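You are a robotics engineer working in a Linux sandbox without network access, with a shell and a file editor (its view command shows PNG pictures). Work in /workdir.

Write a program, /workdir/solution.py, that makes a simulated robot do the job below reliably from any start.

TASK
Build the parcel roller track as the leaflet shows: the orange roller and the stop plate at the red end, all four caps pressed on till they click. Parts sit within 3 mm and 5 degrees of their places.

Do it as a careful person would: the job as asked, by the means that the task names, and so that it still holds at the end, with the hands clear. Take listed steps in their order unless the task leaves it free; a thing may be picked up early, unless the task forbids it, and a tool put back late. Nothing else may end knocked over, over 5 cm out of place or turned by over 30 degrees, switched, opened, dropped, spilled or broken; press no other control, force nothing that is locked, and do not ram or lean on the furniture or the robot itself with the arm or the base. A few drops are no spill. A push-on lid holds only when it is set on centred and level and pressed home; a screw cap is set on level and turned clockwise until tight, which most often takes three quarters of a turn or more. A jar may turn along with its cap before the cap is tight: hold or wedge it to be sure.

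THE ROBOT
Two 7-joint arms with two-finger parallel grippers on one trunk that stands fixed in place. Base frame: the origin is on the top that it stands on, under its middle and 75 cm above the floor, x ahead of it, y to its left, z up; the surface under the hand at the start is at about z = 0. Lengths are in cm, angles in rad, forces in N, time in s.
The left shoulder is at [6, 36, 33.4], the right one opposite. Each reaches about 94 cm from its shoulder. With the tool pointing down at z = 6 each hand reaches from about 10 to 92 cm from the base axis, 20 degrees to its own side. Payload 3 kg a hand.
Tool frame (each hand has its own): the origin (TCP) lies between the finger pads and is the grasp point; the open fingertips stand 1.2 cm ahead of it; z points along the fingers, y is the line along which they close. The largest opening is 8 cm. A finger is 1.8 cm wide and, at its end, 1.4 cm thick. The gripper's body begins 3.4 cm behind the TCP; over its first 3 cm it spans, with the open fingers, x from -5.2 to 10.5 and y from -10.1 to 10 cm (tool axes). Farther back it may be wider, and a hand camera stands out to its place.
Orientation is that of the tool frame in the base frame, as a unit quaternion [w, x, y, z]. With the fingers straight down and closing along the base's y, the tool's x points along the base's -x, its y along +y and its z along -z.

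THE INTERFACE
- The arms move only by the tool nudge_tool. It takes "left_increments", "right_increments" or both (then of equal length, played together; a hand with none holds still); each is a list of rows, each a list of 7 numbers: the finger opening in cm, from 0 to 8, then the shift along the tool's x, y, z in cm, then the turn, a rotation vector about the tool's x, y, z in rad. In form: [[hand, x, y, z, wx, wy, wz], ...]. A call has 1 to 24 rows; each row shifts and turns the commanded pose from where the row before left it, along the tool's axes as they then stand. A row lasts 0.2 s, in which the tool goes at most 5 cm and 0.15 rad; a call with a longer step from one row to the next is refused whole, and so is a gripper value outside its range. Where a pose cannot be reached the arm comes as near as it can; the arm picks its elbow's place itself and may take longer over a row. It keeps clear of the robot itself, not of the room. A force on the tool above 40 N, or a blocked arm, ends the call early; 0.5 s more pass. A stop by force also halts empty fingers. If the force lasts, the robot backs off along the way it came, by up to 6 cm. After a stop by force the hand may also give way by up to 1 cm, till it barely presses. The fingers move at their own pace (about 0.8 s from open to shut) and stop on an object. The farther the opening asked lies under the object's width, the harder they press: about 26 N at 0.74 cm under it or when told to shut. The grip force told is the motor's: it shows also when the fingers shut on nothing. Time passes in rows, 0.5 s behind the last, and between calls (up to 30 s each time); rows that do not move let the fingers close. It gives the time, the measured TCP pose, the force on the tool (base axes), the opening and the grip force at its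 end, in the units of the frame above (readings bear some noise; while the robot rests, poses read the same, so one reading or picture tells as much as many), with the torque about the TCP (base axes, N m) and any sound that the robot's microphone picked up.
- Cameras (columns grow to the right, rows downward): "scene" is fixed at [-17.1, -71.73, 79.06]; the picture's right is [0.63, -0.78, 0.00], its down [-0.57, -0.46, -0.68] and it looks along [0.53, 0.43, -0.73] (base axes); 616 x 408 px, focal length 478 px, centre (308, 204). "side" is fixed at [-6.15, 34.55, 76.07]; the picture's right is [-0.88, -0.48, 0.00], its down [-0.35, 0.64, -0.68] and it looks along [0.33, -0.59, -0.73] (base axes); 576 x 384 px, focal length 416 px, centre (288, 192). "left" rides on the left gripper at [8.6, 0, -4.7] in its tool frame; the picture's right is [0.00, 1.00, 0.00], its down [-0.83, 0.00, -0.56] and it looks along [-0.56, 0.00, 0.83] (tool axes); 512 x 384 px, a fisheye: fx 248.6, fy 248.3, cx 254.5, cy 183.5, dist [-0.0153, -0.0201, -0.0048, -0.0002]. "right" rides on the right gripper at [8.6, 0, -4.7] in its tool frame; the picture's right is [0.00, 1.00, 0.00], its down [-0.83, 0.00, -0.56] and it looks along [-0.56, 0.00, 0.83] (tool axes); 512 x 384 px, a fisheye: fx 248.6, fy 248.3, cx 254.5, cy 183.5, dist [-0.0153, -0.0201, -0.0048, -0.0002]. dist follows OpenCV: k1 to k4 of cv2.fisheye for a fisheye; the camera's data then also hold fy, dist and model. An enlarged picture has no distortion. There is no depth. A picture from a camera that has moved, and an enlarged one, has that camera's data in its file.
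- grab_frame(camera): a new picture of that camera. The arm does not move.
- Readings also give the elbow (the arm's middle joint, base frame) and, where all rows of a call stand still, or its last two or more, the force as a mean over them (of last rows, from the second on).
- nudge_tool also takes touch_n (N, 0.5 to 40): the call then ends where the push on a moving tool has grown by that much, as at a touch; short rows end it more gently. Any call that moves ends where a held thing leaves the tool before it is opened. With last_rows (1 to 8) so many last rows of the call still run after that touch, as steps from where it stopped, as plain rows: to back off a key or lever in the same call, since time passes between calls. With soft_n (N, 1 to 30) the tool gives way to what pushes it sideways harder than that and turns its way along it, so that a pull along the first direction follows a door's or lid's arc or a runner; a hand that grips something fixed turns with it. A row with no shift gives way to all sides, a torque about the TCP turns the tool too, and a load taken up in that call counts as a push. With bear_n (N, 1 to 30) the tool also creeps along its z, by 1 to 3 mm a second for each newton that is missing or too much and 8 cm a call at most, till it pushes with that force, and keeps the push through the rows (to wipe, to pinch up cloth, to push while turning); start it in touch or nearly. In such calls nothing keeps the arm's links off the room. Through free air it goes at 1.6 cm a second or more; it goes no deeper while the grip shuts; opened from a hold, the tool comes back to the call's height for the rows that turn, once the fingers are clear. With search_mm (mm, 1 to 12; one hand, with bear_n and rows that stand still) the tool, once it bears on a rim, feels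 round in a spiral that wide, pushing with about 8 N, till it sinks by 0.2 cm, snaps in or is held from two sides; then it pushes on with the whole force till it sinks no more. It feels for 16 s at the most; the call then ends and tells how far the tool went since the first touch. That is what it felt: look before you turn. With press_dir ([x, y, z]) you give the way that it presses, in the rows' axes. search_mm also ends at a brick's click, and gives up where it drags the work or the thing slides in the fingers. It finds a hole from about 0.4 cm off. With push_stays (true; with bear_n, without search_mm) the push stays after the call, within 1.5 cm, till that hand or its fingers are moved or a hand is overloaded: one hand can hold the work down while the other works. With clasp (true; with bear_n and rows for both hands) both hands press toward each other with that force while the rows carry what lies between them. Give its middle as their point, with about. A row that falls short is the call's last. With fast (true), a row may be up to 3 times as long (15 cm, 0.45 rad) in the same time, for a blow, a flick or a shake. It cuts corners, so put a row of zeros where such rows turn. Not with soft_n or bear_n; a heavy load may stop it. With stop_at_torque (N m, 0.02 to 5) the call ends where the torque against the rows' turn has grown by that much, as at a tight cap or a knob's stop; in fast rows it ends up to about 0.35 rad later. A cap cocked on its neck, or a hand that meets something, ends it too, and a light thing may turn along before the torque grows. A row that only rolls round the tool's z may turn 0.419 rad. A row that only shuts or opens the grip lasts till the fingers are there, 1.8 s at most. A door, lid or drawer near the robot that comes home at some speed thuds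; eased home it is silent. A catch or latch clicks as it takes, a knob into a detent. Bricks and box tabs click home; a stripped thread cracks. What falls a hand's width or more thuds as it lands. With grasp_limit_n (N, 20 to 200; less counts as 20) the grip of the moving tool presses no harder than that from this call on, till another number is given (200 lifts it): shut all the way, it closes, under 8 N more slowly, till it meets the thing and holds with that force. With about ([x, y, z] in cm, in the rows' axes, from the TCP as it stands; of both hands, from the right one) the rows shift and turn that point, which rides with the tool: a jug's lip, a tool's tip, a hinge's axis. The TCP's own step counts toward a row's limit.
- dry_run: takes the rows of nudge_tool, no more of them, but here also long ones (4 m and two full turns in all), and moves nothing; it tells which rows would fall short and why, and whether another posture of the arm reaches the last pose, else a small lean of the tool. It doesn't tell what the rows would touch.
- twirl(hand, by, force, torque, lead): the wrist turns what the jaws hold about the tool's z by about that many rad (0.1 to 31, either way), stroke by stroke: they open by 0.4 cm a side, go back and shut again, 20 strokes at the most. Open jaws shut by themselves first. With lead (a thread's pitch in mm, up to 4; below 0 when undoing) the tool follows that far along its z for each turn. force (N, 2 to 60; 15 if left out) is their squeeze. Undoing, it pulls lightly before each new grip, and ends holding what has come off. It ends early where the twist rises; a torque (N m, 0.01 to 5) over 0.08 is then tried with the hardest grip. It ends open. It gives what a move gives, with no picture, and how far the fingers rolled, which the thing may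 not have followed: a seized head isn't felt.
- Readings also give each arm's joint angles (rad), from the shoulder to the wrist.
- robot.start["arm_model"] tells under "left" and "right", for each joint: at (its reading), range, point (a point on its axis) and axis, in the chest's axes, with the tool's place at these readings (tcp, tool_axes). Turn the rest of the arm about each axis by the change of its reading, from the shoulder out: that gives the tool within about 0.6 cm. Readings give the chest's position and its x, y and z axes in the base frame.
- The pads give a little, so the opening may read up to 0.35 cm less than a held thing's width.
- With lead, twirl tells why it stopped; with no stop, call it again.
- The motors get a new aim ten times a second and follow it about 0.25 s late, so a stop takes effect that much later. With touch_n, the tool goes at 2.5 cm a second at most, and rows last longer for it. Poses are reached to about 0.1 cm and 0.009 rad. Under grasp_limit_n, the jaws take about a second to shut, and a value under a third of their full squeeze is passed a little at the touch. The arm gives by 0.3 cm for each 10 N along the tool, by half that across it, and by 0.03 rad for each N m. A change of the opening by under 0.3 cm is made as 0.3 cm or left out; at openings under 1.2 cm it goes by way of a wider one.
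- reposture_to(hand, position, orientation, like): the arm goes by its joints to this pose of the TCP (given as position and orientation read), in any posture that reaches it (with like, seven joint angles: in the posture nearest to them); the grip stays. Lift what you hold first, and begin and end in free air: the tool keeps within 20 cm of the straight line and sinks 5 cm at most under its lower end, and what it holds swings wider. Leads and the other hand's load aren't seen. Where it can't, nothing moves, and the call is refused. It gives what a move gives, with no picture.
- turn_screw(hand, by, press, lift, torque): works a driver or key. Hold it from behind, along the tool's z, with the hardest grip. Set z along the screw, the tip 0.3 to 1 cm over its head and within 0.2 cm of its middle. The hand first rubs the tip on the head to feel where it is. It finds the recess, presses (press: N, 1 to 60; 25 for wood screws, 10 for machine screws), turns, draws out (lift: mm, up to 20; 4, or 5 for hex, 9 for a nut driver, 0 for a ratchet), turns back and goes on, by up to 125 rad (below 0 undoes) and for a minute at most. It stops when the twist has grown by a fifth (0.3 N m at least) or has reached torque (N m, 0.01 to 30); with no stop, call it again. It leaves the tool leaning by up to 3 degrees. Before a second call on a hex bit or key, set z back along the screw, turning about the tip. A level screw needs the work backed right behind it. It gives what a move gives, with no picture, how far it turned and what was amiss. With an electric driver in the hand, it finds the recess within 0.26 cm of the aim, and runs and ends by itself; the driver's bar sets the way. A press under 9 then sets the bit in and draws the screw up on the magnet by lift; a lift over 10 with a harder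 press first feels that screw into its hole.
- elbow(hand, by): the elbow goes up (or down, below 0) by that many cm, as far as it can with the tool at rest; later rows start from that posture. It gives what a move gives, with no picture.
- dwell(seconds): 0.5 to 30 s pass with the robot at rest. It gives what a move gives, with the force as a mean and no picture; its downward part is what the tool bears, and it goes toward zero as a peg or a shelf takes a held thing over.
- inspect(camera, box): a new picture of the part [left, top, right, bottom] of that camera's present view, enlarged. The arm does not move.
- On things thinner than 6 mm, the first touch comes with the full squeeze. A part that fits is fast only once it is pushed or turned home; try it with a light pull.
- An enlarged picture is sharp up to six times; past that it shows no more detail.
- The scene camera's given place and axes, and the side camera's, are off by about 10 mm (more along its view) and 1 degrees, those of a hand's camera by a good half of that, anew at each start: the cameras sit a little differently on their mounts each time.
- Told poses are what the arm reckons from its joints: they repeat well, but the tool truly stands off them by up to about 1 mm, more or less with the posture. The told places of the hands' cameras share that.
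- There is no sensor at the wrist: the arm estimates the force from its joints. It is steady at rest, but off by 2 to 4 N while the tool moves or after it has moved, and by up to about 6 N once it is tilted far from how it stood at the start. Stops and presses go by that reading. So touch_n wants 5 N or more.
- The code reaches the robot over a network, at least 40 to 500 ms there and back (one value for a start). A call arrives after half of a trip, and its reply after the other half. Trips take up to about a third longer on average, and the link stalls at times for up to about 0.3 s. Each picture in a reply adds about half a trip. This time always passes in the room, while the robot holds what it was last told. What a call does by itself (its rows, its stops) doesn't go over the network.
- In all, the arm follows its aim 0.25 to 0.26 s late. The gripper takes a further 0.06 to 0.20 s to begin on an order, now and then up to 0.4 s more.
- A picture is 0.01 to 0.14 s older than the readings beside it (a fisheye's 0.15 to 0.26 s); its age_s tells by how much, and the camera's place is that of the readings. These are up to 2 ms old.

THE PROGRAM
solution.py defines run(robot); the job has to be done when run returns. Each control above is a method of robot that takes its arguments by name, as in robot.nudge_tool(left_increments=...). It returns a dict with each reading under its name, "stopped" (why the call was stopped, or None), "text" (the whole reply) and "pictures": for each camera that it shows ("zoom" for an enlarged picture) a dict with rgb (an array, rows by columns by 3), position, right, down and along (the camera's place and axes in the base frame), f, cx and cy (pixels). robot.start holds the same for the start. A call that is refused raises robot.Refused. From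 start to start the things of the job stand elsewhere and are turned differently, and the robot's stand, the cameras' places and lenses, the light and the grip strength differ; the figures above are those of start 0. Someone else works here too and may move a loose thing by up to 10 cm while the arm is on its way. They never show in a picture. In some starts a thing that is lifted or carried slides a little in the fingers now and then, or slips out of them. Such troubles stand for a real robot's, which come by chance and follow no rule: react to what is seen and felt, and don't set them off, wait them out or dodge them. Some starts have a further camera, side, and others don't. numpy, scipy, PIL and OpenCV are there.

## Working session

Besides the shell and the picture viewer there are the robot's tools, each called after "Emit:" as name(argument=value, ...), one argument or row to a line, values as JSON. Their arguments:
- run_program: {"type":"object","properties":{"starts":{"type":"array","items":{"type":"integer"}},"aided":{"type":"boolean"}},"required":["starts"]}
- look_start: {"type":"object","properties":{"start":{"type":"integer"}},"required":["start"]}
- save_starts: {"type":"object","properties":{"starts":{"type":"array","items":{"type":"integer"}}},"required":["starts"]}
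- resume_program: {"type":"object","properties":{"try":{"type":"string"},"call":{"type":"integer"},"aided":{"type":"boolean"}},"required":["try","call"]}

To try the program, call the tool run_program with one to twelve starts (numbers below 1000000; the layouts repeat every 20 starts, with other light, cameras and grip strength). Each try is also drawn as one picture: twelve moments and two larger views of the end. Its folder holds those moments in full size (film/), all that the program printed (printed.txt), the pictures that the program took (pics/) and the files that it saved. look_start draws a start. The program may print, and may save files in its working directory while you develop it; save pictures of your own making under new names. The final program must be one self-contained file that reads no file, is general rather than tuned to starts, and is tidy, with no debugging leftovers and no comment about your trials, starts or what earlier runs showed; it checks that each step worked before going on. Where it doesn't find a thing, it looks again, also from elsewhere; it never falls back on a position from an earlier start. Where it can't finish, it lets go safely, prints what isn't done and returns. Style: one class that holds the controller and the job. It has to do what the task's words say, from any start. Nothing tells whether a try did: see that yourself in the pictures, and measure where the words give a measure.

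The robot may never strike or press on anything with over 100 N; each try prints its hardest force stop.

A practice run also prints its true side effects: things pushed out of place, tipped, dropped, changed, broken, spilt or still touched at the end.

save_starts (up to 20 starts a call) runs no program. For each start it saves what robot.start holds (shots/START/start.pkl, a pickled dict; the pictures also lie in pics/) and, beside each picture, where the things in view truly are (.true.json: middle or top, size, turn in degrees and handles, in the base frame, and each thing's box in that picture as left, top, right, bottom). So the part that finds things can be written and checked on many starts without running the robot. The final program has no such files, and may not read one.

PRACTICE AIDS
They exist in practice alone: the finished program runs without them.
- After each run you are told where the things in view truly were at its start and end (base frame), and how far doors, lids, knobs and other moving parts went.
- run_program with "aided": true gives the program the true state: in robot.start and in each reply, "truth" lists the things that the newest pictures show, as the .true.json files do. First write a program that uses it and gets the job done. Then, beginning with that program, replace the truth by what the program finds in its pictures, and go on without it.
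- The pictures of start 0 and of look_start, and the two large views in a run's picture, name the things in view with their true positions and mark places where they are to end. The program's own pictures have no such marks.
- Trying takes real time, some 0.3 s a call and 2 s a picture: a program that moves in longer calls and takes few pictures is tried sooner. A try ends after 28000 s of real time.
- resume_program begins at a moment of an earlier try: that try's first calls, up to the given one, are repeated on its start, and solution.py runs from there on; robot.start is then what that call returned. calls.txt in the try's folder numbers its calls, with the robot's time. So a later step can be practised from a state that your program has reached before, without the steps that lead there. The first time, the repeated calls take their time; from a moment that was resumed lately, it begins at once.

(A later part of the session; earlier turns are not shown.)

```bash
cd /workdir && sed -n 1,540p src/d_job.py
```

```text
# -------------------------------------------------------------------------------- the job

WIDE = (96, 0, 416, 320)            # parts of a hand camera's view to enlarge
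AHEAD = (96, 0, 416, 160)
SURVEY_POSES = [hand_pose((36, y, 26), 0, 34) for y in (-24, 4, -52)]
OUTER_POSES = [hand_pose((x, y, 30), yaw, 34) for x, y, yaw in
               ((46, 18, 0), (26, 12, 60), (22, -12, 70), (26, -66, -45), (46, -68, 0))]
# Yaw, pitch and roll of the hand, and the camera's place measured from the bed's middle.
CALIBRATION_VIEWS = {
    "right": [(0, 34, 0, (3.4, 0, 25.6)), (0, 45, 18, (3.4, -3, 22.6)),
              (30, 20, -20, (0.4, 9, 26.6)), (95, 34, 0, (2.4, 2, 25.6)),
              (100, 58, 0, (0.4, 10, 22.6)), (70, 30, 22, (8.4, 0, 24.6))],
    "left": [(-90, 6, 0, (2, 13, 25)), (-70, 12, -20, (5, 13, 25)), (-35, 22, -22, (2, 10, 25)),
             (30, 25, -20, (-2, 6, 25)), (0, 45, -18, (4, 5, 23)), (0, 34, 0, (3, 0, 25))]}
MEETINGS = [shift(*place) @ turn("z", yaw) @ turn("x", roll)     # of a part between the hands
            for place in ((32, 0, 22), (36, 0, 28)) for yaw in (0, 30, -30, 180, 150, 210)
            for roll in range(0, 360, 15)]
WALL_AT = 64.0
BOARD_TOP = 0.6
JAW_ROOMS = 1.1, 0.5                # openings beyond a part's width when taking it
LET_GO = 0.5                        # and the least when letting go of it
HANDOVER_ROOM = 1.8
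REST = np.zeros(6)                  # a step that does not move


def cheapest(options, count=None):
    return sorted(options, key=lambda option: option.cost)[:count]


def points_down(hand):
    return hand[2, 2] < -0.4 and abs(hand[2, 1]) < 0.5


def awkwardness(arm, hand):
    """A cost for a hand's pose at a handover, where it should reach in from its own side."""
    _, inward, upward = hand[:3, 2] * (1, arm.mirror, 1)
    return strain(arm, hand) + 6 * max(0.0, 0.6 - inward) + 6 * max(0.0, upward + 0.2)


class TrackBuilder:
    """Moves the robot, keeps track of where everything is, and does the leaflet's steps."""

    def __init__(self, robot):
        self.robot, self.reading = robot, robot.start
        self.arms = self.right, self.left = self.make_arm("right", 1), self.make_arm("left", -1)
        self.arm = self.right           # the one that is at work
        self.sounds, self.at_rest = [], True
        self.bed = self.leaflet = None
        self.frame = None               # the bed's pose as the working hand last saw it
        self.parts, self.stands, self.steps, self.spots = [], [], [], []
        self.snags = []                 # poses at which a hand has met something unseen
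        self.last_seen = {}             # by kind, the places at which parts went missing
        self.false_leads = []           # where a missing part was looked for in vain
        self.in_doubt = False           # whether things may have moved since the last survey
        columns = [post(arm.shoulder[0] - 1, arm.shoulder[1], [(0, 7.5), (40, 7.5)], sides=12)
                   for arm in self.arms]
        self.room = [thing(make_shape([solid], spacing=3), np.eye(4)) for solid in (
            *columns, post(0, 0, [(0, 5.5), (40, 5.5)], sides=12),
            box((WALL_AT, WALL_AT + 20), (-100, 100), (0, 80)))]

    def make_arm(self, side, mirror):
        start = self.robot.start
        arm = Record(
            side=side, mirror=mirror, jaws=8.0, white=None,
            shoulder=np.add(start["chest position"], start["arm_model"][side]["point"][1]),
            park=hand_pose((28, -66 * mirror, 36), -45 * mirror, 15),
            offset=np.eye(4),           # makes the poses of both arms agree
            mount=np.eye(4),            # how the camera sits off its told place
            aside=0.0,                  # how far the fingers stand off the tool, along its y
            held=None, planned=None,    # the part in the fingers and the grip chosen for it
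            grip=None)                  # the part's pose in the tool frame
        arm.fisheye = make_view(start["pictures"][side], arm, self.pose_of(arm), 8.0)
        arm.camera = inverse(self.pose_of(arm)) @ arm.fisheye.told
        return arm

    # ---- the arms

    def pose_of(self, arm):
        pose = shift(*self.reading[arm.side + "_position"])
        quaternion = np.roll(self.reading[arm.side + "_orientation"], -1)
        pose[:3, :3] = Rotation.from_quat(quaternion).as_matrix()
        return arm.offset @ pose

    @property
    def hand(self):
        return self.pose_of(self.arm)

    @property
    def opening(self):
        return self.reading[self.arm.side + "_opening"]

    @property
    def held(self):
        return self.arm.held

    def other(self, arm):
        return self.left if arm is self.right else self.right

    def take_reading(self, reply):
        self.reading = reply
        for line in reply["text"].splitlines():
            if line.startswith("heard"):
                self.sounds += re.findall("snap|click|pop", line)
        for arm in self.arms:
            if arm.held is not None:
                arm.held.pose = self.pose_of(arm) @ arm.grip

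    def nudge(self, steps, **options):
        """Plays the steps; tells whether all of them ran."""
        self.at_rest = False
        for first in range(0, len(steps), 24):
            self.take_reading(self.robot.nudge_tool(**rows(self.arm, steps[first:first + 24]), **options))
            if "left the tool" in (self.reading["stopped"] or ""):
                raise RuntimeError("the part slipped in the fingers")
            if self.reading["stopped"] or "out of reach" in self.reading["text"]:
                return False
        return True

    def move(self, *legs, **options):
        """Goes along straight legs, each a pose and a pace in cm per row, and comes to rest."""
        poses = [self.hand]
        for goal, pace in legs:
            start = poses[-1]
            distance, angle = gap(start, goal)
            count = int(np.ceil(max(distance / pace, angle / min(0.13, 0.05 * pace), 1)))
            poses += [blend(start, goal, k / count) for k in range(1, count + 1)]
        return self.nudge(steps_along(poses) + [REST], **options)

    def set_jaws(self, opening):
        self.arm.jaws = min(8.0, max(0.0, opening))
        self.nudge([REST])

    def in_reach(self, poses, other_poses=()):
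        """Whether the working hand can go through its poses, and then the other through its own."""
        steps = steps_along([self.hand, *poses])
        trial = rows(self.arm, steps + [REST] * len(other_poses))
        if len(other_poses):
            other = self.other(self.arm)
            trial.update(rows(other, [REST] * len(steps) + steps_along([self.pose_of(other), *other_poses])))
        try:
            return "every row is in reach" in self.robot.dry_run(**trial)["text"]
        except self.robot.Refused:
            return False

    def obstacles(self, without=None, floor=BOARD_TOP):
        level = floor - BOARD_TOP - BED_THICKNESS
        ground = [thing(GROUND, self.bed.pose @ shift(z=level))] if self.bed is not None else []
        return self.visible_things(without) + ground + self.room

    def routes(self, arm, start, goal, load=None, grip=None, avoid=()):
        """Ways from one pose to another over the top of the track, the best first."""
        def movers(hand):
            carried = [thing(load.shape, hand @ grip)] if load is not None else []
            return whole_hand(hand, arm.jaws if load is None else 2.0) + carried

        def aloft(hand):
            return raised(hand, max(0.0, BOARD_TOP + 8.8 - min(map(lowest, movers(hand)))))

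        obstacles = self.obstacles(load) + list(avoid)
        first, last = aloft(start), aloft(goal)
        found = []
        for out, up in ((0, 0), (4, 0), (8, 0), (-5, 0), (0, 6), (5, 6), (-5, 8)):
            way = [first]
            for share in (0.25, 0.5, 0.75):
                point = place_of(first) * (1 - share) + place_of(last) * share + (out, 0, up)
                angles = hand_angles(arm, first) * (1 - share) + hand_angles(arm, last) * share
                way.append(aloft(hand_pose(point, *angles)))
            way.append(last)
            checks = [blend(a, b, share) for a, b in zip(way, way[1:]) for share in (0.5, 1)][:-1]
            cost = 0.15 * (abs(out) + up) + max(strain(arm, hand) for hand in checks)
            if found and cost > min(known for known, _ in found) + 1:
                continue
            cost += max(crowding(movers(hand), obstacles, 1.2, 0.3) for hand in checks)
            if cost < BLOCKED:
                found.append((cost, way + [goal]))
        return [way for _, way in sorted(found, key=lambda pair: pair[0])]

    def free_for(self, pose):
        """Whether the empty working hand can go to a pose nearby, with room and at ease."""
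        return (strain(self.arm, pose) < 2.5 + strain(self.arm, self.hand) / 2
                and crowding(whole_hand(pose, self.arm.jaws), self.obstacles(self.held)) < BLOCKED
                and self.in_reach([pose]))

    def raise_elbow(self):
        """An elbow swings aside where the arm folds tightly; this brings it back up."""
        side = self.arm.side
        if abs(self.reading[side + "_joint angles"][2]) > 1.1:
            for away in ((9, 0, 5), (5, 0, 5), (0, 0, 8)):
                if self.free_for(shift(*away) @ self.hand):
                    self.move((shift(*away) @ self.hand, 2.0))
                    break
            self.take_reading(self.robot.elbow(hand=side, by=30))

    def travel(self, goal):
        """Goes to a pose in free air."""
        arm, other = self.arm, self.other(self.arm)
        avoid = whole_hand(self.pose_of(other), self.reading[other.side + "_opening"])
        for _ in range(2):
            for way in self.routes(arm, self.hand, goal, arm.held, arm.grip, avoid)[:3]:
                if self.in_reach(way):
                    pace = 4.0 if arm.held is None else 3.0
                    legs = [(way[0], 2.0)] + [(pose, pace) for pose in way[1:-1]] + [(goal, 2.0)]
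                    if not self.move(*legs):
                        raise RuntimeError("the arm was stopped on its way")
                    return
            self.raise_elbow()
        raise RuntimeError("there is no free way")

    def has_way_to(self, goal):
        if crowding(whole_hand(goal, self.arm.jaws), self.obstacles(self.held)) >= BLOCKED:
            return False
        return any(map(self.in_reach, self.routes(self.arm, self.hand, goal)[:2]))

    def park(self):
        if gap(self.hand, self.arm.park)[0] > 1:
            self.travel(self.arm.park)
        self.raise_elbow()

    def use(self, arm):
        """Puts an arm to work, once the other has gone aside."""
        self.arm = self.other(arm)
        self.park()
        self.arm = arm

    # ---- the eyes

    def look(self, window=None):
        if not self.at_rest:
            self.take_reading(self.robot.dwell(seconds=0.5))
            self.at_rest = True
        side = self.arm.side
        if window is None:
            picture = self.robot.grab_frame(camera=side)["pictures"][side]
        else:
            picture = self.robot.inspect(camera=side, box=list(window))["pictures"]["zoom"]
        view = make_view(picture, self.arm, self.hand, self.opening)
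        self.arm.white = view.white
        return view

    def close_up(self, points):
        """An enlarged picture of the given points."""
        fisheye, camera = self.arm.fisheye, self.hand @ self.arm.camera @ self.arm.mount
        pixels = project(fisheye, points, camera)
        local = apply(inverse(camera), points)
        beyond = max(0.0, (-local[:, 1] / local[:, 2]).max() - 0.8)     # over the upper border
        low, high = pixels.min(axis=0) - 14, pixels.max(axis=0) + 14
        middle, half = (low + high) / 2, np.maximum((high - low) / 2, 42)
        half[0] = min(160, max(half[0], 170 * beyond))
        size = np.array(fisheye.rgb.shape[1::-1])
        low = np.clip(middle - half, 0, size - 8)
        high = np.clip(np.minimum(middle + half, high + 20), low + 8, size)
        return self.look(map(int, [*low, *high]))

    def viewpoint(self, camera, yaw, pitch=34, roll=0):
        """The pose of the hand that puts its camera at a place."""
        return hand_pose(camera, yaw, pitch, roll) @ shift(*-place_of(self.arm.camera))

    def visible_things(self, *without):
        known = [self.bed, self.leaflet, *self.stands, *self.parts]
        return [item for item in known if item is not None and not among(item, without)]

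    def find_bed(self):
        """The rough pose of the bed, with its red end."""
        for pose in SURVEY_POSES + OUTER_POSES:
            self.travel(pose)
            view = self.look()
            guesses = [place @ flip @ shift(z=BED_THICKNESS / 2) for flip in END_FOR_END
                       for place in block_places([view], BED.colour, BED.block, BOARD_TOP, [], 2)]
            fits = [fit([view], [thing(BED.shape, guess)], [], (0.8, 0.8, 0.5, 0.015, 0.015, 0.04))
                    for guess in guesses]
            fits = [found for found in fits if found.support > 0.7]
            if fits:
                rough = max(fits, key=lambda found: found.merit).pose
                return shift(*rough[:2, 3], BOARD_TOP + BED_THICKNESS) @ turn("z", heading(rough))
        raise RuntimeError("the bed was not found")

    def calibrate_on(self, bed):
        """Calibrates the working hand's camera; returns the bed's exact pose and the views."""
        arm, views = self.arm, []
        goals = [self.viewpoint(place_of(bed) + camera, *angles)
                 for *angles, camera in CALIBRATION_VIEWS[arm.side]]
        self.travel(goals[0])
        for goal in goals:
            if self.in_reach([goal]) and self.move((goal, 4.0)):
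                views.append(self.look((96, 24, 416, 344)))
        for spread in ((1, 1, 0.6, 0.015, 0.015, 0.03), (0.1, 0.1, 0.1, 0.003, 0.003, 0.003)):
            fits = [(view, fit([view], [thing(BED.shape, bed)], [], spread)) for view in views]
            fits = [(view, found.matches) for view, found in fits if found.support > 0.6]
            if len(fits) < 4:
                raise RuntimeError("a hand camera could not be calibrated")
            arm.mount, bed = calibrate(*zip(*fits), bed)
            for view in views:
                view.pose = view.told @ arm.mount
        return bed, views

    def set_up(self):
        """Finds the bed, calibrates both hands on it, and finds the parts."""
        self.move((raised(self.hand, 5), 4.0), (self.right.park, 4.0))
        self.arm = self.left
        self.move((hand_pose((42, 20, 36)), 4.0), (self.left.park, 4.0))
        self.use(self.right)
        bed, views = self.calibrate_on(self.find_bed())
        self.bed = thing(BED.shape, bed)
        self.steps = steps_of_leaflet(np.sign(apply(inverse(bed), self.right.shoulder)[1]))
        views += self.look_over(SURVEY_POSES)
        self.find_leaflet(views)
        for part_kind in KINDS:
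            self.find_waiting(views, part_kind)
        self.stands = [thing(part.kind.stand, part.pose) for part in self.parts if part.kind.stand]
        self.mark_out_spots()
        self.in_doubt = any(map(self.missing, KINDS))
        self.use(self.left)
        self.left.offset = shift(*(place_of(bed) - place_of(self.calibrate_on(bed)[0])))

    @property
    def board_level(self):
        return self.bed.pose[2, 3] - BED_THICKNESS

    def built(self):
        return [step.part for step in self.steps if step.part is not None]

    def loose(self, part_kind):
        return [part for part in self.parts if part.kind is part_kind and not among(part, self.built())]

    def missing(self, part_kind):
        return sum(step.kind is part_kind for step in self.steps) - \
            sum(part.kind is part_kind for part in self.parts)

    def forget(self, part):
        """Has a part looked for anew before the next step."""
        self.parts = [other for other in self.parts if other is not part]
        self.last_seen.setdefault(part.kind.name, []).append(place_of(part.pose))
        self.in_doubt = True

    def has_room(self, part):
        """Whether a part can be where it seems to be."""
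        x, y, _ = place_of(part.pose)
        return (SEARCH_AREA[0] < x < SEARCH_AREA[1] and SEARCH_AREA[2] < y < SEARCH_AREA[3]
                and lowest(part) > -0.45
                and all(clearance(part, other, 0) > -0.45 for other in self.visible_things() + self.room))

    def look_over(self, poses):
        views = []
        for pose in sorted(poses, key=lambda pose: pose[1, 3], reverse=self.hand[1, 3] > -24):
            self.travel(pose)
            views.append(self.look())
        return views

    def find_leaflet(self, views):
        for place in block_places(views, LEAFLET.colour, LEAFLET.block, 0.0, [self.bed], 2):
            foot = place @ turn("z", 180 * (place[:2, 1] @ place[:2, 3] < 0)) @ shift(y=-2.5)
            found = fit(best_views(views, place_of(foot), 4), [thing(LEAFLET.shape, foot)],
                        [self.bed], (0.8, 0.8, 0.1, 0.01, 0.01, 0.04))
            if found.support > 0.7:
                self.leaflet = thing(LEAFLET.shape, found.pose)
                return

    def find_waiting(self, views, part_kind):
        """Adds the parts of one kind that stand upright on the board."""
        others, floor = self.visible_things(), self.board_level + part_kind.lift
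        fits = []
        for place in block_places(views, part_kind.colour, part_kind.block, floor, others,
                                  self.missing(part_kind) + 2):
            near = best_views(views, place_of(place), 4)
            found = max((fit(near, [thing(part_kind.shape, place @ way)], others,
                             (0.4, 0.4, 0.04, 0.002, 0.002, 0.04))
                         for way in (END_FOR_END if part_kind is RAMP else SAME)),
                        key=lambda found: found.support)
            if found.support > 0.6:
                fits.append(found)
        for found in sorted(fits, key=lambda found: -found.support):
            pose = shift(*found.pose[:2, 3], floor + part_kind.block[2] / 2) @ turn("z", heading(found.pose))
            part = thing(part_kind.shape, pose, kind=part_kind, stray=False)
            if self.missing(part_kind) and self.has_room(part):
                self.parts.append(part)

    def look_round(self, item):
        """Enlarged views of a thing from three sides."""
        middle, size = place_of(item.pose), item.shape.radius
        self.use(self.left if middle[1] > 8 else self.right)
        self.arm.jaws = 8.0
        outline = apply(item.pose, item.shape.bounds.corners)
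        outline += 2.0 * np.sign(outline - middle)
        views = []
        for x, y in ((7, 0), (-2, 7), (-2, -7)):
            goals = [self.viewpoint(apply(shift(*middle[:2], 20 + size / 3) @ turn("z", yaw), (x, y, 0)), yaw)
                     for yaw in self.arm.mirror * np.array([0, 40, 80, -40, 120])]
            for goal in goals:
                if strain(self.arm, goal) < 2 and self.has_way_to(goal):
                    self.travel(goal)
                    views.append(self.close_up(outline))
                    break
        return views

    def find_fallen(self, views, part_kind):
        """Looks for a part that may lie anywhere and in any way; tells whether it was found."""
        others = self.visible_things() + self.room
        reach = int(part_kind.shape.radius + 4)
        areas = [area_round(place, reach + 8) for place in self.last_seen.get(part_kind.name, [])[-2:]]
        leads = (lead for area in areas[::-1] + [SEARCH_AREA]
                 for lead in likely_poses(views, part_kind, others, area, self.false_leads))
        fresh = (lead for lead in leads if all(gap(lead, old)[0] > 3 for old in self.false_leads))
        for rough in islice(fresh, 3):
            near = self.look_round(thing(part_kind.shape, rough))
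            guesses = likely_poses(near, part_kind, others, area_round(place_of(rough), reach))[:12]
            if part_kind is CAP:        # its colour does not tell how it is turned
                guesses += [shift(*place_of(pose)) @ way for pose in guesses[:1] for way in TUMBLED]
            guesses += [self.bed.pose @ step.seat for step in self.open_steps()
                        if step.kind is part_kind and gap(self.bed.pose @ step.seat, rough)[0] < 3]
            for found in fit_freely(near, part_kind, guesses, others):
                part = thing(part_kind.shape, levelled(part_kind, found.pose), kind=part_kind, stray=True)
                if found.support > 0.6 and self.has_room(part):
                    self.parts.append(part)
                    return True
            self.false_leads.append(rough)
        if next(fresh, None) is None:
            self.false_leads.clear()
        return False

    def survey(self):
        """Looks over the board, checks every part's place, and searches for those not there."""
        self.use(self.right)
        views = self.look_over(SURVEY_POSES)
        self.locate_track(best_views(views, place_of(self.bed.pose), 1), [])
        for part in self.parts:
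            found = fit(best_views(views, place_of(part.pose), 2), [part], self.visible_things(part),
                        (0.12, 0.12, 0.1, 0.004, 0.004, 0.008))
            gone = found.merit < 0 if among(part, self.built()) else found.support < 0.7
            if gone or misfit(part.kind, found.pose, part.pose).max() > 0.5:
                self.forget(part)
        for step in self.steps:
            if not among(step.part, self.parts):
                step.part = None
        for more in ([], OUTER_POSES):
            if any(map(self.missing, KINDS)):
                self.use(self.right)
                views += self.look_over([pose for pose in more if self.has_way_to(pose)])
            for part_kind in KINDS:
                while self.missing(part_kind) and self.find_fallen(views, part_kind):
                    pass
        self.in_doubt = False

    def locate_track(self, views, guides):
        """Checks where the track is; returns the bed's pose as the bed and the guides show it."""
        track = [self.bed, *self.built()]
        others = self.visible_things(*track)
        still, moved = (fit(views[:1], track, others, (size, size, 0.02, 3e-4, 3e-4, size / 20))
                        for size in (0.08, 0.6))
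        if max(still.support, moved.support) < 0.5:
            raise RuntimeError("the track is not where it was")
        found = moved if moved.support > still.support + 0.05 else still
        if misfit(BED, found.pose, self.bed.pose).max() > 0.2:
            for item in track:
                item.pose = found.move @ item.pose
        body = [self.bed, *guides]
        found = fit(views, body, self.visible_things(*body), (0.07, 0.07, 0.02, 3e-4, 3e-4, 0.003))
        return found.pose if found.support > 0.5 else self.bed.pose

    def locate_held(self):
        """Measures how the held part lies in the fingers; returns the views that it took."""
        arm, part = self.arm, self.held
        views = [self.look(AHEAD if part.kind in LONG else WIDE)]
        self.check_grip(arm.planned)
        others = self.visible_things(part)
        nominal = inverse(arm.planned.hold)
        pads = self.hand @ shift(z=PAD_MIDDLE) @ turn("y", -arm.planned.pitch)
        starts, lean = [part.pose], 0.001   # the pads line up with all but the ramp
        if part.kind is RAMP:
            starts, lean = [part.pose, self.hand @ inverse(arm.planned.take)], 0.08
        elif part.kind is PLATE:            # seen edge on, it may hide the tab that tells its pitch
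            starts += [pads @ turn("y", angle) @ inverse(pads) @ self.hand @ nominal
                       for angle in (0, 5, -5, 11, -11)]
        spread = np.array([0.25, 0.06, 0.25, lean, 0.05, 0.006])
        rough = [fit(views, [thing(part.shape, start)], others, spread * wide, pads)
                 for wide, start in product((0.5, 1, 3), starts)]
        found = clear_best(rough)
        if found.support < 0.6:
            raise RuntimeError("the part is not seen in the fingers")
        seen = apply(found.pose, found.matches.points)
        ahead = project(views[0], seen)[:, 1]
        ends = [ahead < ahead.min() + 60, ahead > ahead.max() - 60]
        views += [self.close_up(seen[end]) for end in ([slice(None)] if part.kind is CAP else ends)]
        fine = clear_best([fit(views, [thing(part.shape, start.pose)], others,
                               (0.1, 0.04, 0.1, lean / 5, 0.02, 0.004), pads)
                           for start in [found] + rough[:2 * len(starts)] * (part.kind is PLATE)])
        change = step_of(inverse(self.hand @ nominal) @ (fine if fine.support > 0.55 else found).pose)
        change[3:] *= part.kind.turns_that_show
        arm.grip = nominal @ motion(change)
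        part.pose = self.hand @ arm.grip
        return views

    def fingers_at(self, hand):
        """Where the fingers truly are: they are centred on what they hold."""
        return hand @ shift(y=apply(self.arm.grip @ self.arm.planned.hold, (0, 0, PAD_MIDDLE))[1])

    # ---- choosing an arm and a grip

    def ways_to_take(self, arm, parts, grip):
        ways = []
        for part in parts:
            obstacles = self.obstacles(floor=0.0 if lowest(part) < BOARD_TOP / 2 else BOARD_TOP)
            for twin in part.kind.twins:
                hand = part.pose @ twin @ grip.take
                if not points_down(hand):
                    continue
                cost = grip.cost + strain(arm, hand) + 3 * abs(hand[2, 1])
                cost += 4 * sum(np.less(gap(hand, snag), (1.5, 0.5)).all() for snag in self.snags)
                for room in JAW_ROOMS if strain(arm, hand) < 8 else ():
                    crowded = crowding(whole_hand(hand, grip.span + room), obstacles)
                    if crowded < BLOCKED:
                        ways.append(Record(cost=cost + crowded, arm=arm, grip=grip, hand=hand,
                                           part=part, twin=twin, opening=grip.span + room))
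                        break
                    cost += 1
        return cheapest(ways, 3)

    def ways_to_put(self, arm, parts, goals, grip):
        part_kind, ways = parts[0].kind, []
        obstacles = self.obstacles(parts[0] if len(parts) == 1 else None)
        for goal, twin in product(goals, part_kind.twins):
            hand = goal @ twin @ grip.hold
            if not points_down(hand):
                continue
            cost = strain(arm, hand) + strain(arm, raised(hand, part_kind.entry)) + 3 * abs(hand[2, 1])
            heights = {0, part_kind.drop * self.on_track(goal)}
            for height in sorted(heights) if cost < 12 else ():
                crowded = crowding(whole_hand(raised(hand, height), grip.width + LET_GO), obstacles)
                if crowded < BLOCKED:
                    ways.append(Record(cost=cost + crowded, arm=arm, grip=grip,
                                       hand=raised(hand, height), pose=goal @ twin))
                    break
                cost += 2
        return cheapest(ways, 4)

    def plans(self, parts, goals, grips):
        """Ways to take one of the parts and put it at one of the goals, the best first."""
        found = []
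        for arm, grip in product(self.arms, grips):
```

```bash
cd /workdir && sed -n 541,1075p src/d_job.py
```

```text
            takes = self.ways_to_take(arm, parts, grip)
            for take, put in product(takes, self.ways_to_put(arm, parts, goals, grip) if takes else ()):
                cost = take.cost + put.cost + 0.3 * gap(take.hand, put.hand)[1] + (arm is not self.arm)
                found.append(Record(cost=cost, take=take, put=put, meeting=None))
        return cheapest(found)

    def way_through(self, part, take, above, goal, grip):
        """The poses through which the working hand takes a part and carries it to a goal."""
        there = self.routes(self.arm, self.hand, above)
        on = self.routes(self.arm, take, goal, part, inverse(grip.hold))
        return [*there[0], take, *on[0]] if there and on else None

    def workable_plan(self, parts, goals, grips):
        """The best plan for which an arm has a free way."""
        refused = []
        for plan in self.plans(parts, goals, grips):
            take, put = plan.take, plan.put
            if len(refused) > 16:
                break
            if any(way.arm is other.arm and np.less(gap(way.hand, other.hand), (0.4, 0.04)).all()
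                   for way in (take, put) for other in refused):
                continue
            self.use(take.arm)
            over = raised(put.hand, take.part.kind.entry + 1.3)
            way = self.way_through(take.part, take.hand, raised(take.hand, 6), over, take.grip)
            if way and self.in_reach([*way, put.hand]):
                return plan
            refused.append(put if way and self.in_reach(way[:7]) else take)
        return None

    def mark_out_spots(self):
        """Notes the stretch of board that the long parts lie on as room for setting parts down."""
        places = np.array([place_of(part.pose) for part in self.parts if part.kind in LONG])
        if len(places):
            x, low, high = np.median(places[:, 0]), places[:, 1].min(), places[:, 1].max()
            ys = sorted(np.arange(low, high + 1, 1.3), key=lambda y: abs(y - low - 5))
            self.spots = [shift(x + ahead, y, self.board_level) for ahead in (0, 4, -4) for y in ys]

    def spots_for(self, part, tilts=(0,)):
        """Lists of poses, one for each free spot, in which a part may be set down."""
        others = self.visible_things(part)
        angles = (0, 180) if part.kind in LONG else (0, 180, 90, 270)
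        ways = [turn("z", angle) @ turn("y", tilt)
                for angle in angles[::2 - (part.kind is RAMP)] for tilt in tilts]
        for spot in self.spots:
            poses = [raised(spot @ way, 0.4 * (way[2, 2] < 1) - lowest(thing(part.shape, way))) for way in ways]
            poses = [pose for pose in poses if crowding([thing(part.shape, pose)], others, 2.2, 2.0) < BLOCKED]
            if poses:
                yield poses

    def leads_on(self, part, pose, goal):
        """Whether a part could go straight to its goal if it stood at the given pose."""
        present, part.pose = part.pose, pose
        plans = self.plans([part], [goal], part.kind.grips)
        part.pose = present
        return bool(plans)

    def usable_grips(self, part, grips):
        """Those of the grips with which a hand can take a part as it lies, the best first."""
        takes = cheapest(way for arm, grip in product(self.arms, grips)
                         for way in self.ways_to_take(arm, [part], grip))
        return list({id(way.grip): way.grip for way in takes}.values())

    def plan_regrip(self, part, goal):
        """A plan that sets a part down where it can be taken as its seat needs it."""
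        grips = self.usable_grips(part, part.kind.grips + part.kind.spare_grips)
        for poses in islice(self.spots_for(part), 8 if grips else 0):
            if self.plans([part], poses, grips):
                poses = [pose for pose in poses if self.leads_on(part, pose, goal)]
                plan = self.workable_plan([part], poses, grips)
                if plan is not None:
                    return plan
        return None

    def plan_righting(self, cap):
        """A plan that turns a cap as far upright as the hand can, to let it tip further on a free spot."""
        for grips in (CAP.grips + CAP.spare_grips, ball_grips(cap.pose, self.bed.pose)):
            grips = self.usable_grips(cap, grips)[:16]
            for tilt in (0, 20, 34, 90, 112, 150) if grips else ():
                for poses in islice(self.spots_for(cap, {tilt, -tilt}), 2):
                    plan = self.workable_plan([cap], poses, grips)
                    if plan is not None:
                        return plan
        return None

    def handovers(self, giver, part, goals):
        """Ways for one hand to take a part and for the other to take it over."""
        taker, pairs, plans = self.other(giver), [], []
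        takes = [way for grip in part.kind.spare_grips for way in self.ways_to_take(giver, [part], grip)]
        puts = [way for grip in part.kind.grips if takes and np.allclose(grip.take, grip.hold)
                for way in self.ways_to_put(taker, [part], goals, grip)]
        for take, put, twin in product(cheapest(takes, 10), cheapest(puts, 14), part.kind.twins[:2]):
            giving, taking = take.grip.hold, twin @ put.grip.hold
            cost = take.cost + put.cost + put.grip.cost + max(crowding(
                whole_hand(giving @ shift(z=-first), take.grip.width + HANDOVER_ROOM),
                whole_hand(taking @ shift(z=-second), put.grip.width + HANDOVER_ROOM), 1.5, 0.6)
                for first, second in ((0, 0), (3, 0), (0, 3)))
            if cost < BLOCKED:
                pairs.append(Record(cost=cost, take=take, put=put, taking=taking))
        for pair in cheapest(pairs, 24):
            plans += cheapest((Record(take=pair.take, put=pair.put, taking=pair.taking, meeting=pose,
                                      cost=pair.cost + awkwardness(giver, pose @ pair.take.grip.hold)
                                      + awkwardness(taker, pose @ pair.taking)) for pose in MEETINGS), 3)
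        return cheapest(plans, 30)

    def plan_handover(self, part, goals):
        """The best handover for which both arms have a free way."""
        for plan in cheapest(plan for giver in self.arms for plan in self.handovers(giver, part, goals)):
            take, put, taking = plan.take, plan.put, plan.meeting @ plan.taking
            self.use(take.arm)
            self.use(put.arm)
            second = self.way_through(part, taking, taking @ shift(z=-6),
                                      raised(put.hand, part.kind.entry + 1.3), put.grip)
            if not second or not self.in_reach([*second, put.hand]):
                continue
            self.use(take.arm)
            first = self.way_through(part, take.hand, raised(take.hand, 6),
                                     plan.meeting @ take.grip.hold, take.grip)
            if first and self.in_reach(first, second[:7]):
                return plan
        return None

    def plan_for(self, parts, goal):
        """A plan that brings one of the parts to its goal, or at least nearer to it."""
        plan = self.workable_plan(parts, [goal], parts[0].kind.grips)
        for part in parts:
            if part.kind is CAP:
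                plan = plan or self.plan_righting(part)
            elif part.kind is not PLATE:        # the plate does not stand by itself
                plan = plan or self.plan_regrip(part, goal)
        for part in parts:
            for goals in [[goal], *islice(self.spots_for(part), 2)]:
                if plan is None and part.stray and part.kind is not CAP:
                    plan = self.plan_handover(part, goals)
        return plan

    def on_track(self, pose):
        return depth_in(BED.shape.bounds, apply(inverse(self.bed.pose), [place_of(pose)]))[0] < 1

    # ---- handling a part

    def holds(self, grip):
        return grip.width - 0.45 < self.opening < grip.span + 0.3

    def check_grip(self, grip):
        if not self.holds(grip):
            raise RuntimeError("the part is not between the fingers")

    def close_on(self, part, grip):
        self.set_jaws(0)
        self.check_grip(grip)
        arm = self.arm
        arm.held, arm.planned, arm.grip = part, grip, shift(y=arm.aside) @ inverse(grip.hold)

    def pick(self, way):
        """Takes a part after a last look at it; tells whether it still lay as planned for."""
        part = way.part
        self.arm.jaws = way.opening
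        self.travel(raised(way.hand, 6))
        view = self.look(AHEAD if part.kind in LONG else WIDE)
        found = fit([view], [part], self.visible_things(part), (0.3, 0.3, 0.04, 0.003, 0.003, 0.02))
        if found.support < 0.6:
            raise RuntimeError("the part is no longer where it was")
        change = step_of(inverse(part.pose) @ found.pose)
        change[3:] *= part.kind.turns_that_show
        part.pose = part.pose @ motion(change)
        if np.linalg.norm(change[:3]) > 0.6:
            return False
        take = part.pose @ way.twin @ way.grip.take @ shift(y=-self.arm.aside)
        self.move((raised(take, 3.5), 1.5), touch_n=15)
        self.move((raised(take, 1), 0.5), (take, 0.3), touch_n=8)
        if gap(self.hand, take)[0] > 0.35:
            self.snags.append(way.hand)
            raise RuntimeError("the hand met something on its way down")
        part.origin = part.pose
        self.false_leads.clear()
        self.close_on(part, way.grip)
        if not self.move((raised(self.hand, 2.5), 0.6), touch_n=25):
            raise RuntimeError("the part could not be lifted")
        return True

    def hand_over(self, plan):
        """Passes the held part to the other hand."""
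        giver, taker, part = self.arm, plan.put.arm, self.held
        self.move((raised(self.hand, 4), 1.0))
        with suppress(RuntimeError):
            self.locate_held()
        self.travel(plan.meeting @ plan.take.grip.hold)
        self.check_grip(giver.planned)
        goal = part.pose @ plan.taking
        self.arm, taker.jaws = taker, plan.put.grip.width + HANDOVER_ROOM
        self.travel(goal @ shift(z=-6))
        try:
            if not self.move((goal, 0.6), touch_n=12):
                raise RuntimeError("the other hand met the part too early")
            self.close_on(part, plan.put.grip)
            giver.held, self.arm = None, giver
        finally:                        # the hand that does not keep the part backs off
            self.set_jaws(self.opening + HANDOVER_ROOM)
            self.move((self.hand @ shift(z=-6), 1.0))
        self.use(taker)

    def hand_for(self, seat, height):
        """The pose of the hand that holds the part at a height over its seat."""
        return self.frame @ shift(z=height) @ seat @ inverse(self.arm.grip)

    def ends_over(self, seat):
        """How high the two ends of the held part are over their places."""
        ends = np.outer((-1, 1), (self.held.kind.block[0] / 2, 0, 0))
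        return apply(inverse(self.frame) @ self.held.pose, ends)[:, 2] - apply(seat, ends)[:, 2]

    def height_over(self, seat):
        return self.ends_over(seat).mean()

    def release_height(self, seat, most):
        """How far over its seat the held part must stay for the fingers to keep clear."""
        obstacles, opening = self.obstacles(self.held), self.arm.planned.width + LET_GO - 0.1
        for height in np.arange(0, most + 0.05, 0.1):
            if crowding(whole_hand(self.fingers_at(self.hand_for(seat, height)), opening), obstacles) < BLOCKED:
                return height
        raise RuntimeError("the part lies badly in the fingers")

    def align(self, seat, height):
        """Brings the held part exactly over its seat."""
        for _ in range(5):
            if not self.move((self.hand_for(seat, height), 0.6), touch_n=15):
                raise RuntimeError("the part could not be brought over its seat")
            off = misfit(self.held.kind, self.held.pose, self.frame @ shift(z=height) @ seat)
            if max(off[:2]) < 0.07 and off[2] < 0.2:
                return

    def lower(self, seat, *legs, touch=8):
        """Lowers the held part toward its seat; each leg is a height over it and a pace."""
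        return self.move(*[(self.hand_for(seat, height), pace) for height, pace in legs], touch_n=touch)

    def thread(self, seat):
        """Slides the aligned rail or bar down its pins; tells whether both pins went in."""
        entry = self.held.kind.entry
        self.lower(seat, (entry - 1.1, 0.15), touch=12)
        self.locate_held()
        if self.ends_over(seat).max() > entry - 0.6:
            return False
        for touch in (9, 12, 15):
            legs = [(0.6, 0.4)] * int(self.height_over(seat) > 1) + [(-0.1, 0.15)]
            if self.lower(seat, *legs, touch=touch) or self.height_over(seat) < 0.6:
                break
            self.locate_held()
        return True

    def slot_in(self, seat):
        """Lowers the aligned part into its slots; tells whether it got there."""
        entry = self.held.kind.entry
        stop = self.release_height(seat, entry - 0.3)
        self.lower(seat, (max(stop, 0.5), 0.3), (stop or -0.15, 0.15))
        self.locate_held()
        return self.ends_over(seat).max() < min(max(stop + 0.4, 0.6), entry - 0.15)

    def bear_down(self, force, **options):
        down = self.hand[:3, :3].T @ -self.frame[:3, 2]
        self.nudge([REST] * 4, bear_n=force, press_dir=list(map(float, down)), **options)

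    def clicked(self):
        return bool(self.sounds) and self.sounds[-1] != "pop"

    def put_on_pin(self, seat):
        """Sets the held cap on its pin and presses, if the fingers have room to follow it."""
        self.sounds.clear()
        stop = self.release_height(seat, 0.7)
        for touch in (6, 8):
            if self.lower(seat, (stop, 0.2), touch=touch) or self.height_over(seat) < 0.8:
                break
        else:
            self.bear_down(8, search_mm=3)
        if self.height_over(seat) > 0.85:
            return False
        for force in (14, 22) if stop == 0 else ():
            self.bear_down(force, search_mm=3)
            if self.clicked():
                break
        return True

    def press_from_above(self, part_kind, goal):
        """Presses on a part in its seat with the shut finger tips; tells how high it stands."""
        self.set_jaws(0)
        slope = self.hand[2, 0]
        tip = np.array([-0.9 * np.sign(slope) * (abs(slope) > 0.1), self.arm.aside, FINGER_TIP])
        top = apply(goal, part_kind.top)
        contact = shift(*(top - apply(self.hand, tip))) @ self.hand
        self.move((raised(contact, 3.5), 1.5))
        self.move((raised(contact, 0.8), 0.3), (raised(contact, -0.6), 0.15), touch_n=7)
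        for force in (18, 26, 34) if part_kind is CAP else ():
            self.bear_down(force)
            if self.clicked():
                break
        height = apply(self.hand, tip)[2] - top[2]
        self.move((raised(self.hand, 2), 0.8), (raised(self.hand, 4), 2.0))
        return height

    def let_go(self):
        """Opens as far as there is room, and lifts the hand away."""
        fingers, obstacles = self.fingers_at(self.hand), self.obstacles(self.held, floor=-9)
        rooms = [room for room in (1.5, 1.0) if all(
            crowding(gripper(raised(fingers, height), self.opening + room), obstacles, 0.5, 0.3) < BLOCKED
            for height in (0, 2, 4))]
        self.arm.held = None
        self.set_jaws(self.opening + max(rooms, default=LET_GO))
        self.move((raised(self.hand, 2.5), 0.8), (raised(self.hand, 5), 2.0))

    def beside(self, pose, distance):
        """The pose shifted along its fingers' line, first toward the middle of the track."""
        inward = np.sign(pose[:3, 1] @ (place_of(self.bed.pose) - place_of(pose))) or 1.0
        way = np.r_[pose[:2, 1], 0] * inward * distance
        return [shift(*way) @ pose, shift(*-way) @ pose]

    def seated(self, part, goal):
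        """Looks from two places whether a part sits in its seat, and feels for it if in doubt."""
        window = AHEAD if part.kind in LONG else WIDE
        views, start = [self.look(window)], self.hand
        for pose in self.beside(raised(start, 2), 7):
            if self.free_for(pose):
                self.move((pose, 3.0))
                views.append(self.look(window))
                break
        others = self.visible_things(part)
        home, astray = (fit(views, [thing(part.shape, goal)], others, np.repeat(sizes, 3))
                        for sizes in ((0.05, 0.004), (0.5, 0.07)))
        found = astray if astray.merit > home.merit + 0.08 * abs(home.merit) + 3 else home
        if found.support > 0.7 and misfit(part.kind, found.pose, goal).max() < 0.3:
            return True
        self.move((start, 3.0))
        return abs(self.press_from_above(part.kind, goal)) < 0.3

    def lookout(self, over):
        """A pose near the one over a seat from which the held part does not hide the pin."""
        if self.held.kind is CAP:
            return shift(*-1.8 * over[:2, 0] / np.linalg.norm(over[:2, 0])) @ over
        return self.beside(over, 2.2)[0] if self.held.kind in LONG else over

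    def place(self, goal):
        """Carries the held part to its seat and leaves it there."""
        part, long = self.held, self.held.kind in LONG
        insert = self.put_on_pin if part.kind is CAP else self.thread if long else self.slot_in
        guides = [item for item in self.built() if item.kind is RAIL and insert == self.slot_in]
        seat = inverse(self.bed.pose) @ goal
        over = part.kind.entry + 1.3
        # Rails and bars go a little outward, to leave more room between them.
        seat_aimed_at = shift(y=0.06 * np.sign(seat[1, 3]) * long) @ seat
        self.travel(self.lookout(raised(goal @ self.arm.planned.hold, over)))
        lengthwise = 0.0
        for sideways in (0, 0, 0.1, -0.1, 0, 0.2, -0.2):
            views = self.locate_held()
            if part.kind is CAP:
                views.append(self.close_up(apply(self.bed.pose @ seat, [(0, 0, -0.8), (0, 0, 0.4)])))
            self.frame = self.locate_track(views, guides)
            aim = seat_aimed_at @ shift(lengthwise, sideways)
            self.align(aim, part.kind.entry + 0.45)
            if insert(aim):
                break
            rear, front = self.ends_over(aim)
            if guides and abs(front - rear) > 0.2:      # the higher end has caught on a rail
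                lengthwise += 0.12 * np.sign(rear - front)
            elif not guides and sideways:
                lengthwise = -lengthwise or 0.12
            self.move((self.hand_for(aim, over), 0.4))
            if part.kind is CAP:
                self.move((self.lookout(self.hand), 1.0))
        else:
            raise RuntimeError("the part does not go into its seat")
        if part.kind is not RAMP:
            self.arm.aside += 0.4 * ((inverse(self.hand) @ self.fingers_at(self.hand))[1, 3] - self.arm.aside)
        self.let_go()
        part.pose = goal = self.frame @ seat
        if part.kind is CAP and not self.clicked():
            self.press_from_above(CAP, goal)
        if not self.seated(part, goal) or (part.kind is CAP and not self.clicked()):
            raise RuntimeError("the part is not in its seat")

    def press_home(self, part, goal):
        """Presses on a part that has dropped into its seat; tells whether it is home then."""
        grips = [grip for grip in part.kind.grips if np.allclose(grip.take, grip.hold)]
        ways = [way for arm, grip in product(self.arms, cheapest(grips, 12))
                for way in self.ways_to_put(arm, [part], [goal], grip)]
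        for way in cheapest(ways, 12):
            above = shift(*(apply(goal, part.kind.top) + 5 * UP - place_of(way.hand))) @ way.hand
            self.use(way.arm)
            if self.has_way_to(above):
                self.travel(above)
                self.sounds.clear()
                self.frame = self.bed.pose
                return abs(self.press_from_above(part.kind, goal)) < 0.3
        return False

    def set_down(self, pose):
        """Leaves the held part at a pose outside its seat."""
        part, self.frame = self.held, np.eye(4)
        self.travel(self.hand_for(pose, 4))
        with suppress(RuntimeError):
            self.locate_held()
        self.check_grip(self.arm.planned)
        self.align(pose, 2)
        self.lower(pose, (0.5, 0.3), (-0.2, 0.15), touch=6)
        self.let_go()
        part.pose, part.stray = pose, False
        if pose[2, 2] < 0.99 or part.origin[2, 2] < 0.99:
            self.forget(part)

    def push_along(self, part):
        """Pushes a long part lengthwise, to bring an end clear of its neighbour; tells whether it did."""
        lying = shift(*part.pose[:2, 3], max(self.board_level, lowest(part))) @ turn("z", heading(part.pose))
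        obstacles, ways = self.obstacles(part, floor=0.0), []
        for arm, flip, yaw in product(self.arms, END_FOR_END, (90, -90)):
            start, end = (lying @ flip @ hand_pose((x, 0, FINGER_TIP + 0.35), yaw) for x in (-16.5, -12.2))
            pushed = thing(part.shape, shift(*3.5 * (lying @ flip)[:3, 0] + 0.3 * UP) @ part.pose)
            cost = strain(arm, start) + crowding([*whole_hand(start, 0), *whole_hand(end, 0)], obstacles) \
                + crowding([pushed], obstacles, 0.3, -0.2)
            ways.append(Record(cost=cost, arm=arm, start=start, end=end))
        for way in cheapest(way for way in ways if way.cost < BLOCKED):
            self.use(way.arm)
            self.arm.jaws = 0.0
            if self.has_way_to(raised(way.start, 6)) and self.in_reach([raised(way.start, 6), way.start, way.end]):
                self.travel(raised(way.start, 6))
                self.move((raised(way.start, 2), 1.0), (way.start, 0.3), touch_n=10)
                if gap(self.hand, way.start)[0] < 0.5:
                    self.move((way.end, 0.3), touch_n=12)
                self.move((raised(self.hand, 6), 1.5))
                self.forget(part)
                return True
        return False

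    def put_away(self):
        """Sets the held part down where it came from or on a free spot, else where it is."""
        part, arm = self.held, self.arm
        self.move((raised(self.hand, 2), 0.6), touch_n=20)
        for poses in [[part.origin], *islice(self.spots_for(part), 3)]:
            for way in self.ways_to_put(arm, [part], poses, arm.planned):
                if self.has_way_to(raised(way.hand, 4)):
                    return self.set_down(way.pose)
        self.move((raised(self.hand, self.board_level - lowest(part)), 0.4), touch_n=7)
        return self.let_go()

    def recover(self):
        """Empties the hands after a mishap, and lifts the working one clear."""
        self.in_doubt = True
        for arm in self.arms:
            if arm.held is not None:
                self.use(arm)
                self.set_jaws(0)
                if self.holds(arm.planned):
                    with suppress(RuntimeError):
                        self.put_away()
                if arm.held is not None and self.holds(arm.planned):
                    self.move((raised(self.hand, self.board_level - lowest(arm.held)), 0.4), touch_n=7)
                arm.held = None
        if self.arm.jaws == 0:
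            self.set_jaws(self.opening + LET_GO)
        self.move((raised(self.hand, 4), 1.0), touch_n=20)

    # ---- the steps

    def attempt(self, step):
        """Works toward a step; returns the part if it is in its seat afterwards."""
        goal = self.bed.pose @ step.seat
        parts = self.loose(step.kind)
        if not parts:
            raise RuntimeError("the part was not found")
        strays = [part for part in parts if part.stray
                  and crowding([part], self.visible_things(part), 0.4, 0.3) >= BLOCKED]
        for part in strays:
            off = min((misfit(part.kind, part.pose @ twin, goal) for twin in part.kind.twins), key=max)
            if max(off[:2]) < 0.45 and off[2] < 1.2 and part.pose[2, 2] > 0.9:
                if self.press_home(part, goal):
                    return part
        plan = (strays and self.plan_for(strays, goal)) or self.plan_for(parts, goal)
        if plan is None:
            if step.kind in LONG and any(map(self.push_along, parts)):
                return None
            for part in parts:
                self.forget(part)
            raise RuntimeError("there is no way to take the part")
        part = plan.take.part
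        try:
            if not self.pick(plan.take):
                return None
            if plan.meeting is not None:
                self.hand_over(plan)
            if gap(plan.put.pose, goal)[0] > 0.1:
                return self.set_down(plan.put.pose)
            self.place(plan.put.pose)
            return part
        except RuntimeError:
            self.forget(part)
            raise

    def do_step(self, step):
        """Tries a step until it is done, or until an earlier one turns out to be undone."""
        for _ in range(12):
            try:
                self.raise_elbow()
                if self.in_doubt or not self.loose(step.kind):
                    self.survey()
                if self.open_steps()[0] is not step:
                    return
                step.part = self.attempt(step)
                if step.part is not None:
                    step.part.pose = self.bed.pose @ step.seat
                    return
            except RuntimeError as trouble:
                print(f"{step.kind.name}: {trouble}")
                self.recover()
        raise RuntimeError(f"a {step.kind.name} could not be put in its place")

    def open_steps(self):
        return [step for step in self.steps if step.part is None]

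    def build(self):
        try:
            self.set_up()
            for _ in range(2 * len(self.steps)):
                self.do_step(self.open_steps()[0])
                if not self.open_steps():
                    self.survey()
                if not self.open_steps():
                    break
        except RuntimeError as trouble:
            print("Stopped:", trouble)
        with suppress(RuntimeError):
            self.park()
        if self.steps and not self.open_steps():
            print("The track is built.")
        else:
            print("Not done:", ", ".join(step.kind.name for step in self.open_steps()) or "all steps")


def run(robot):
    TrackBuilder(robot).build()
```

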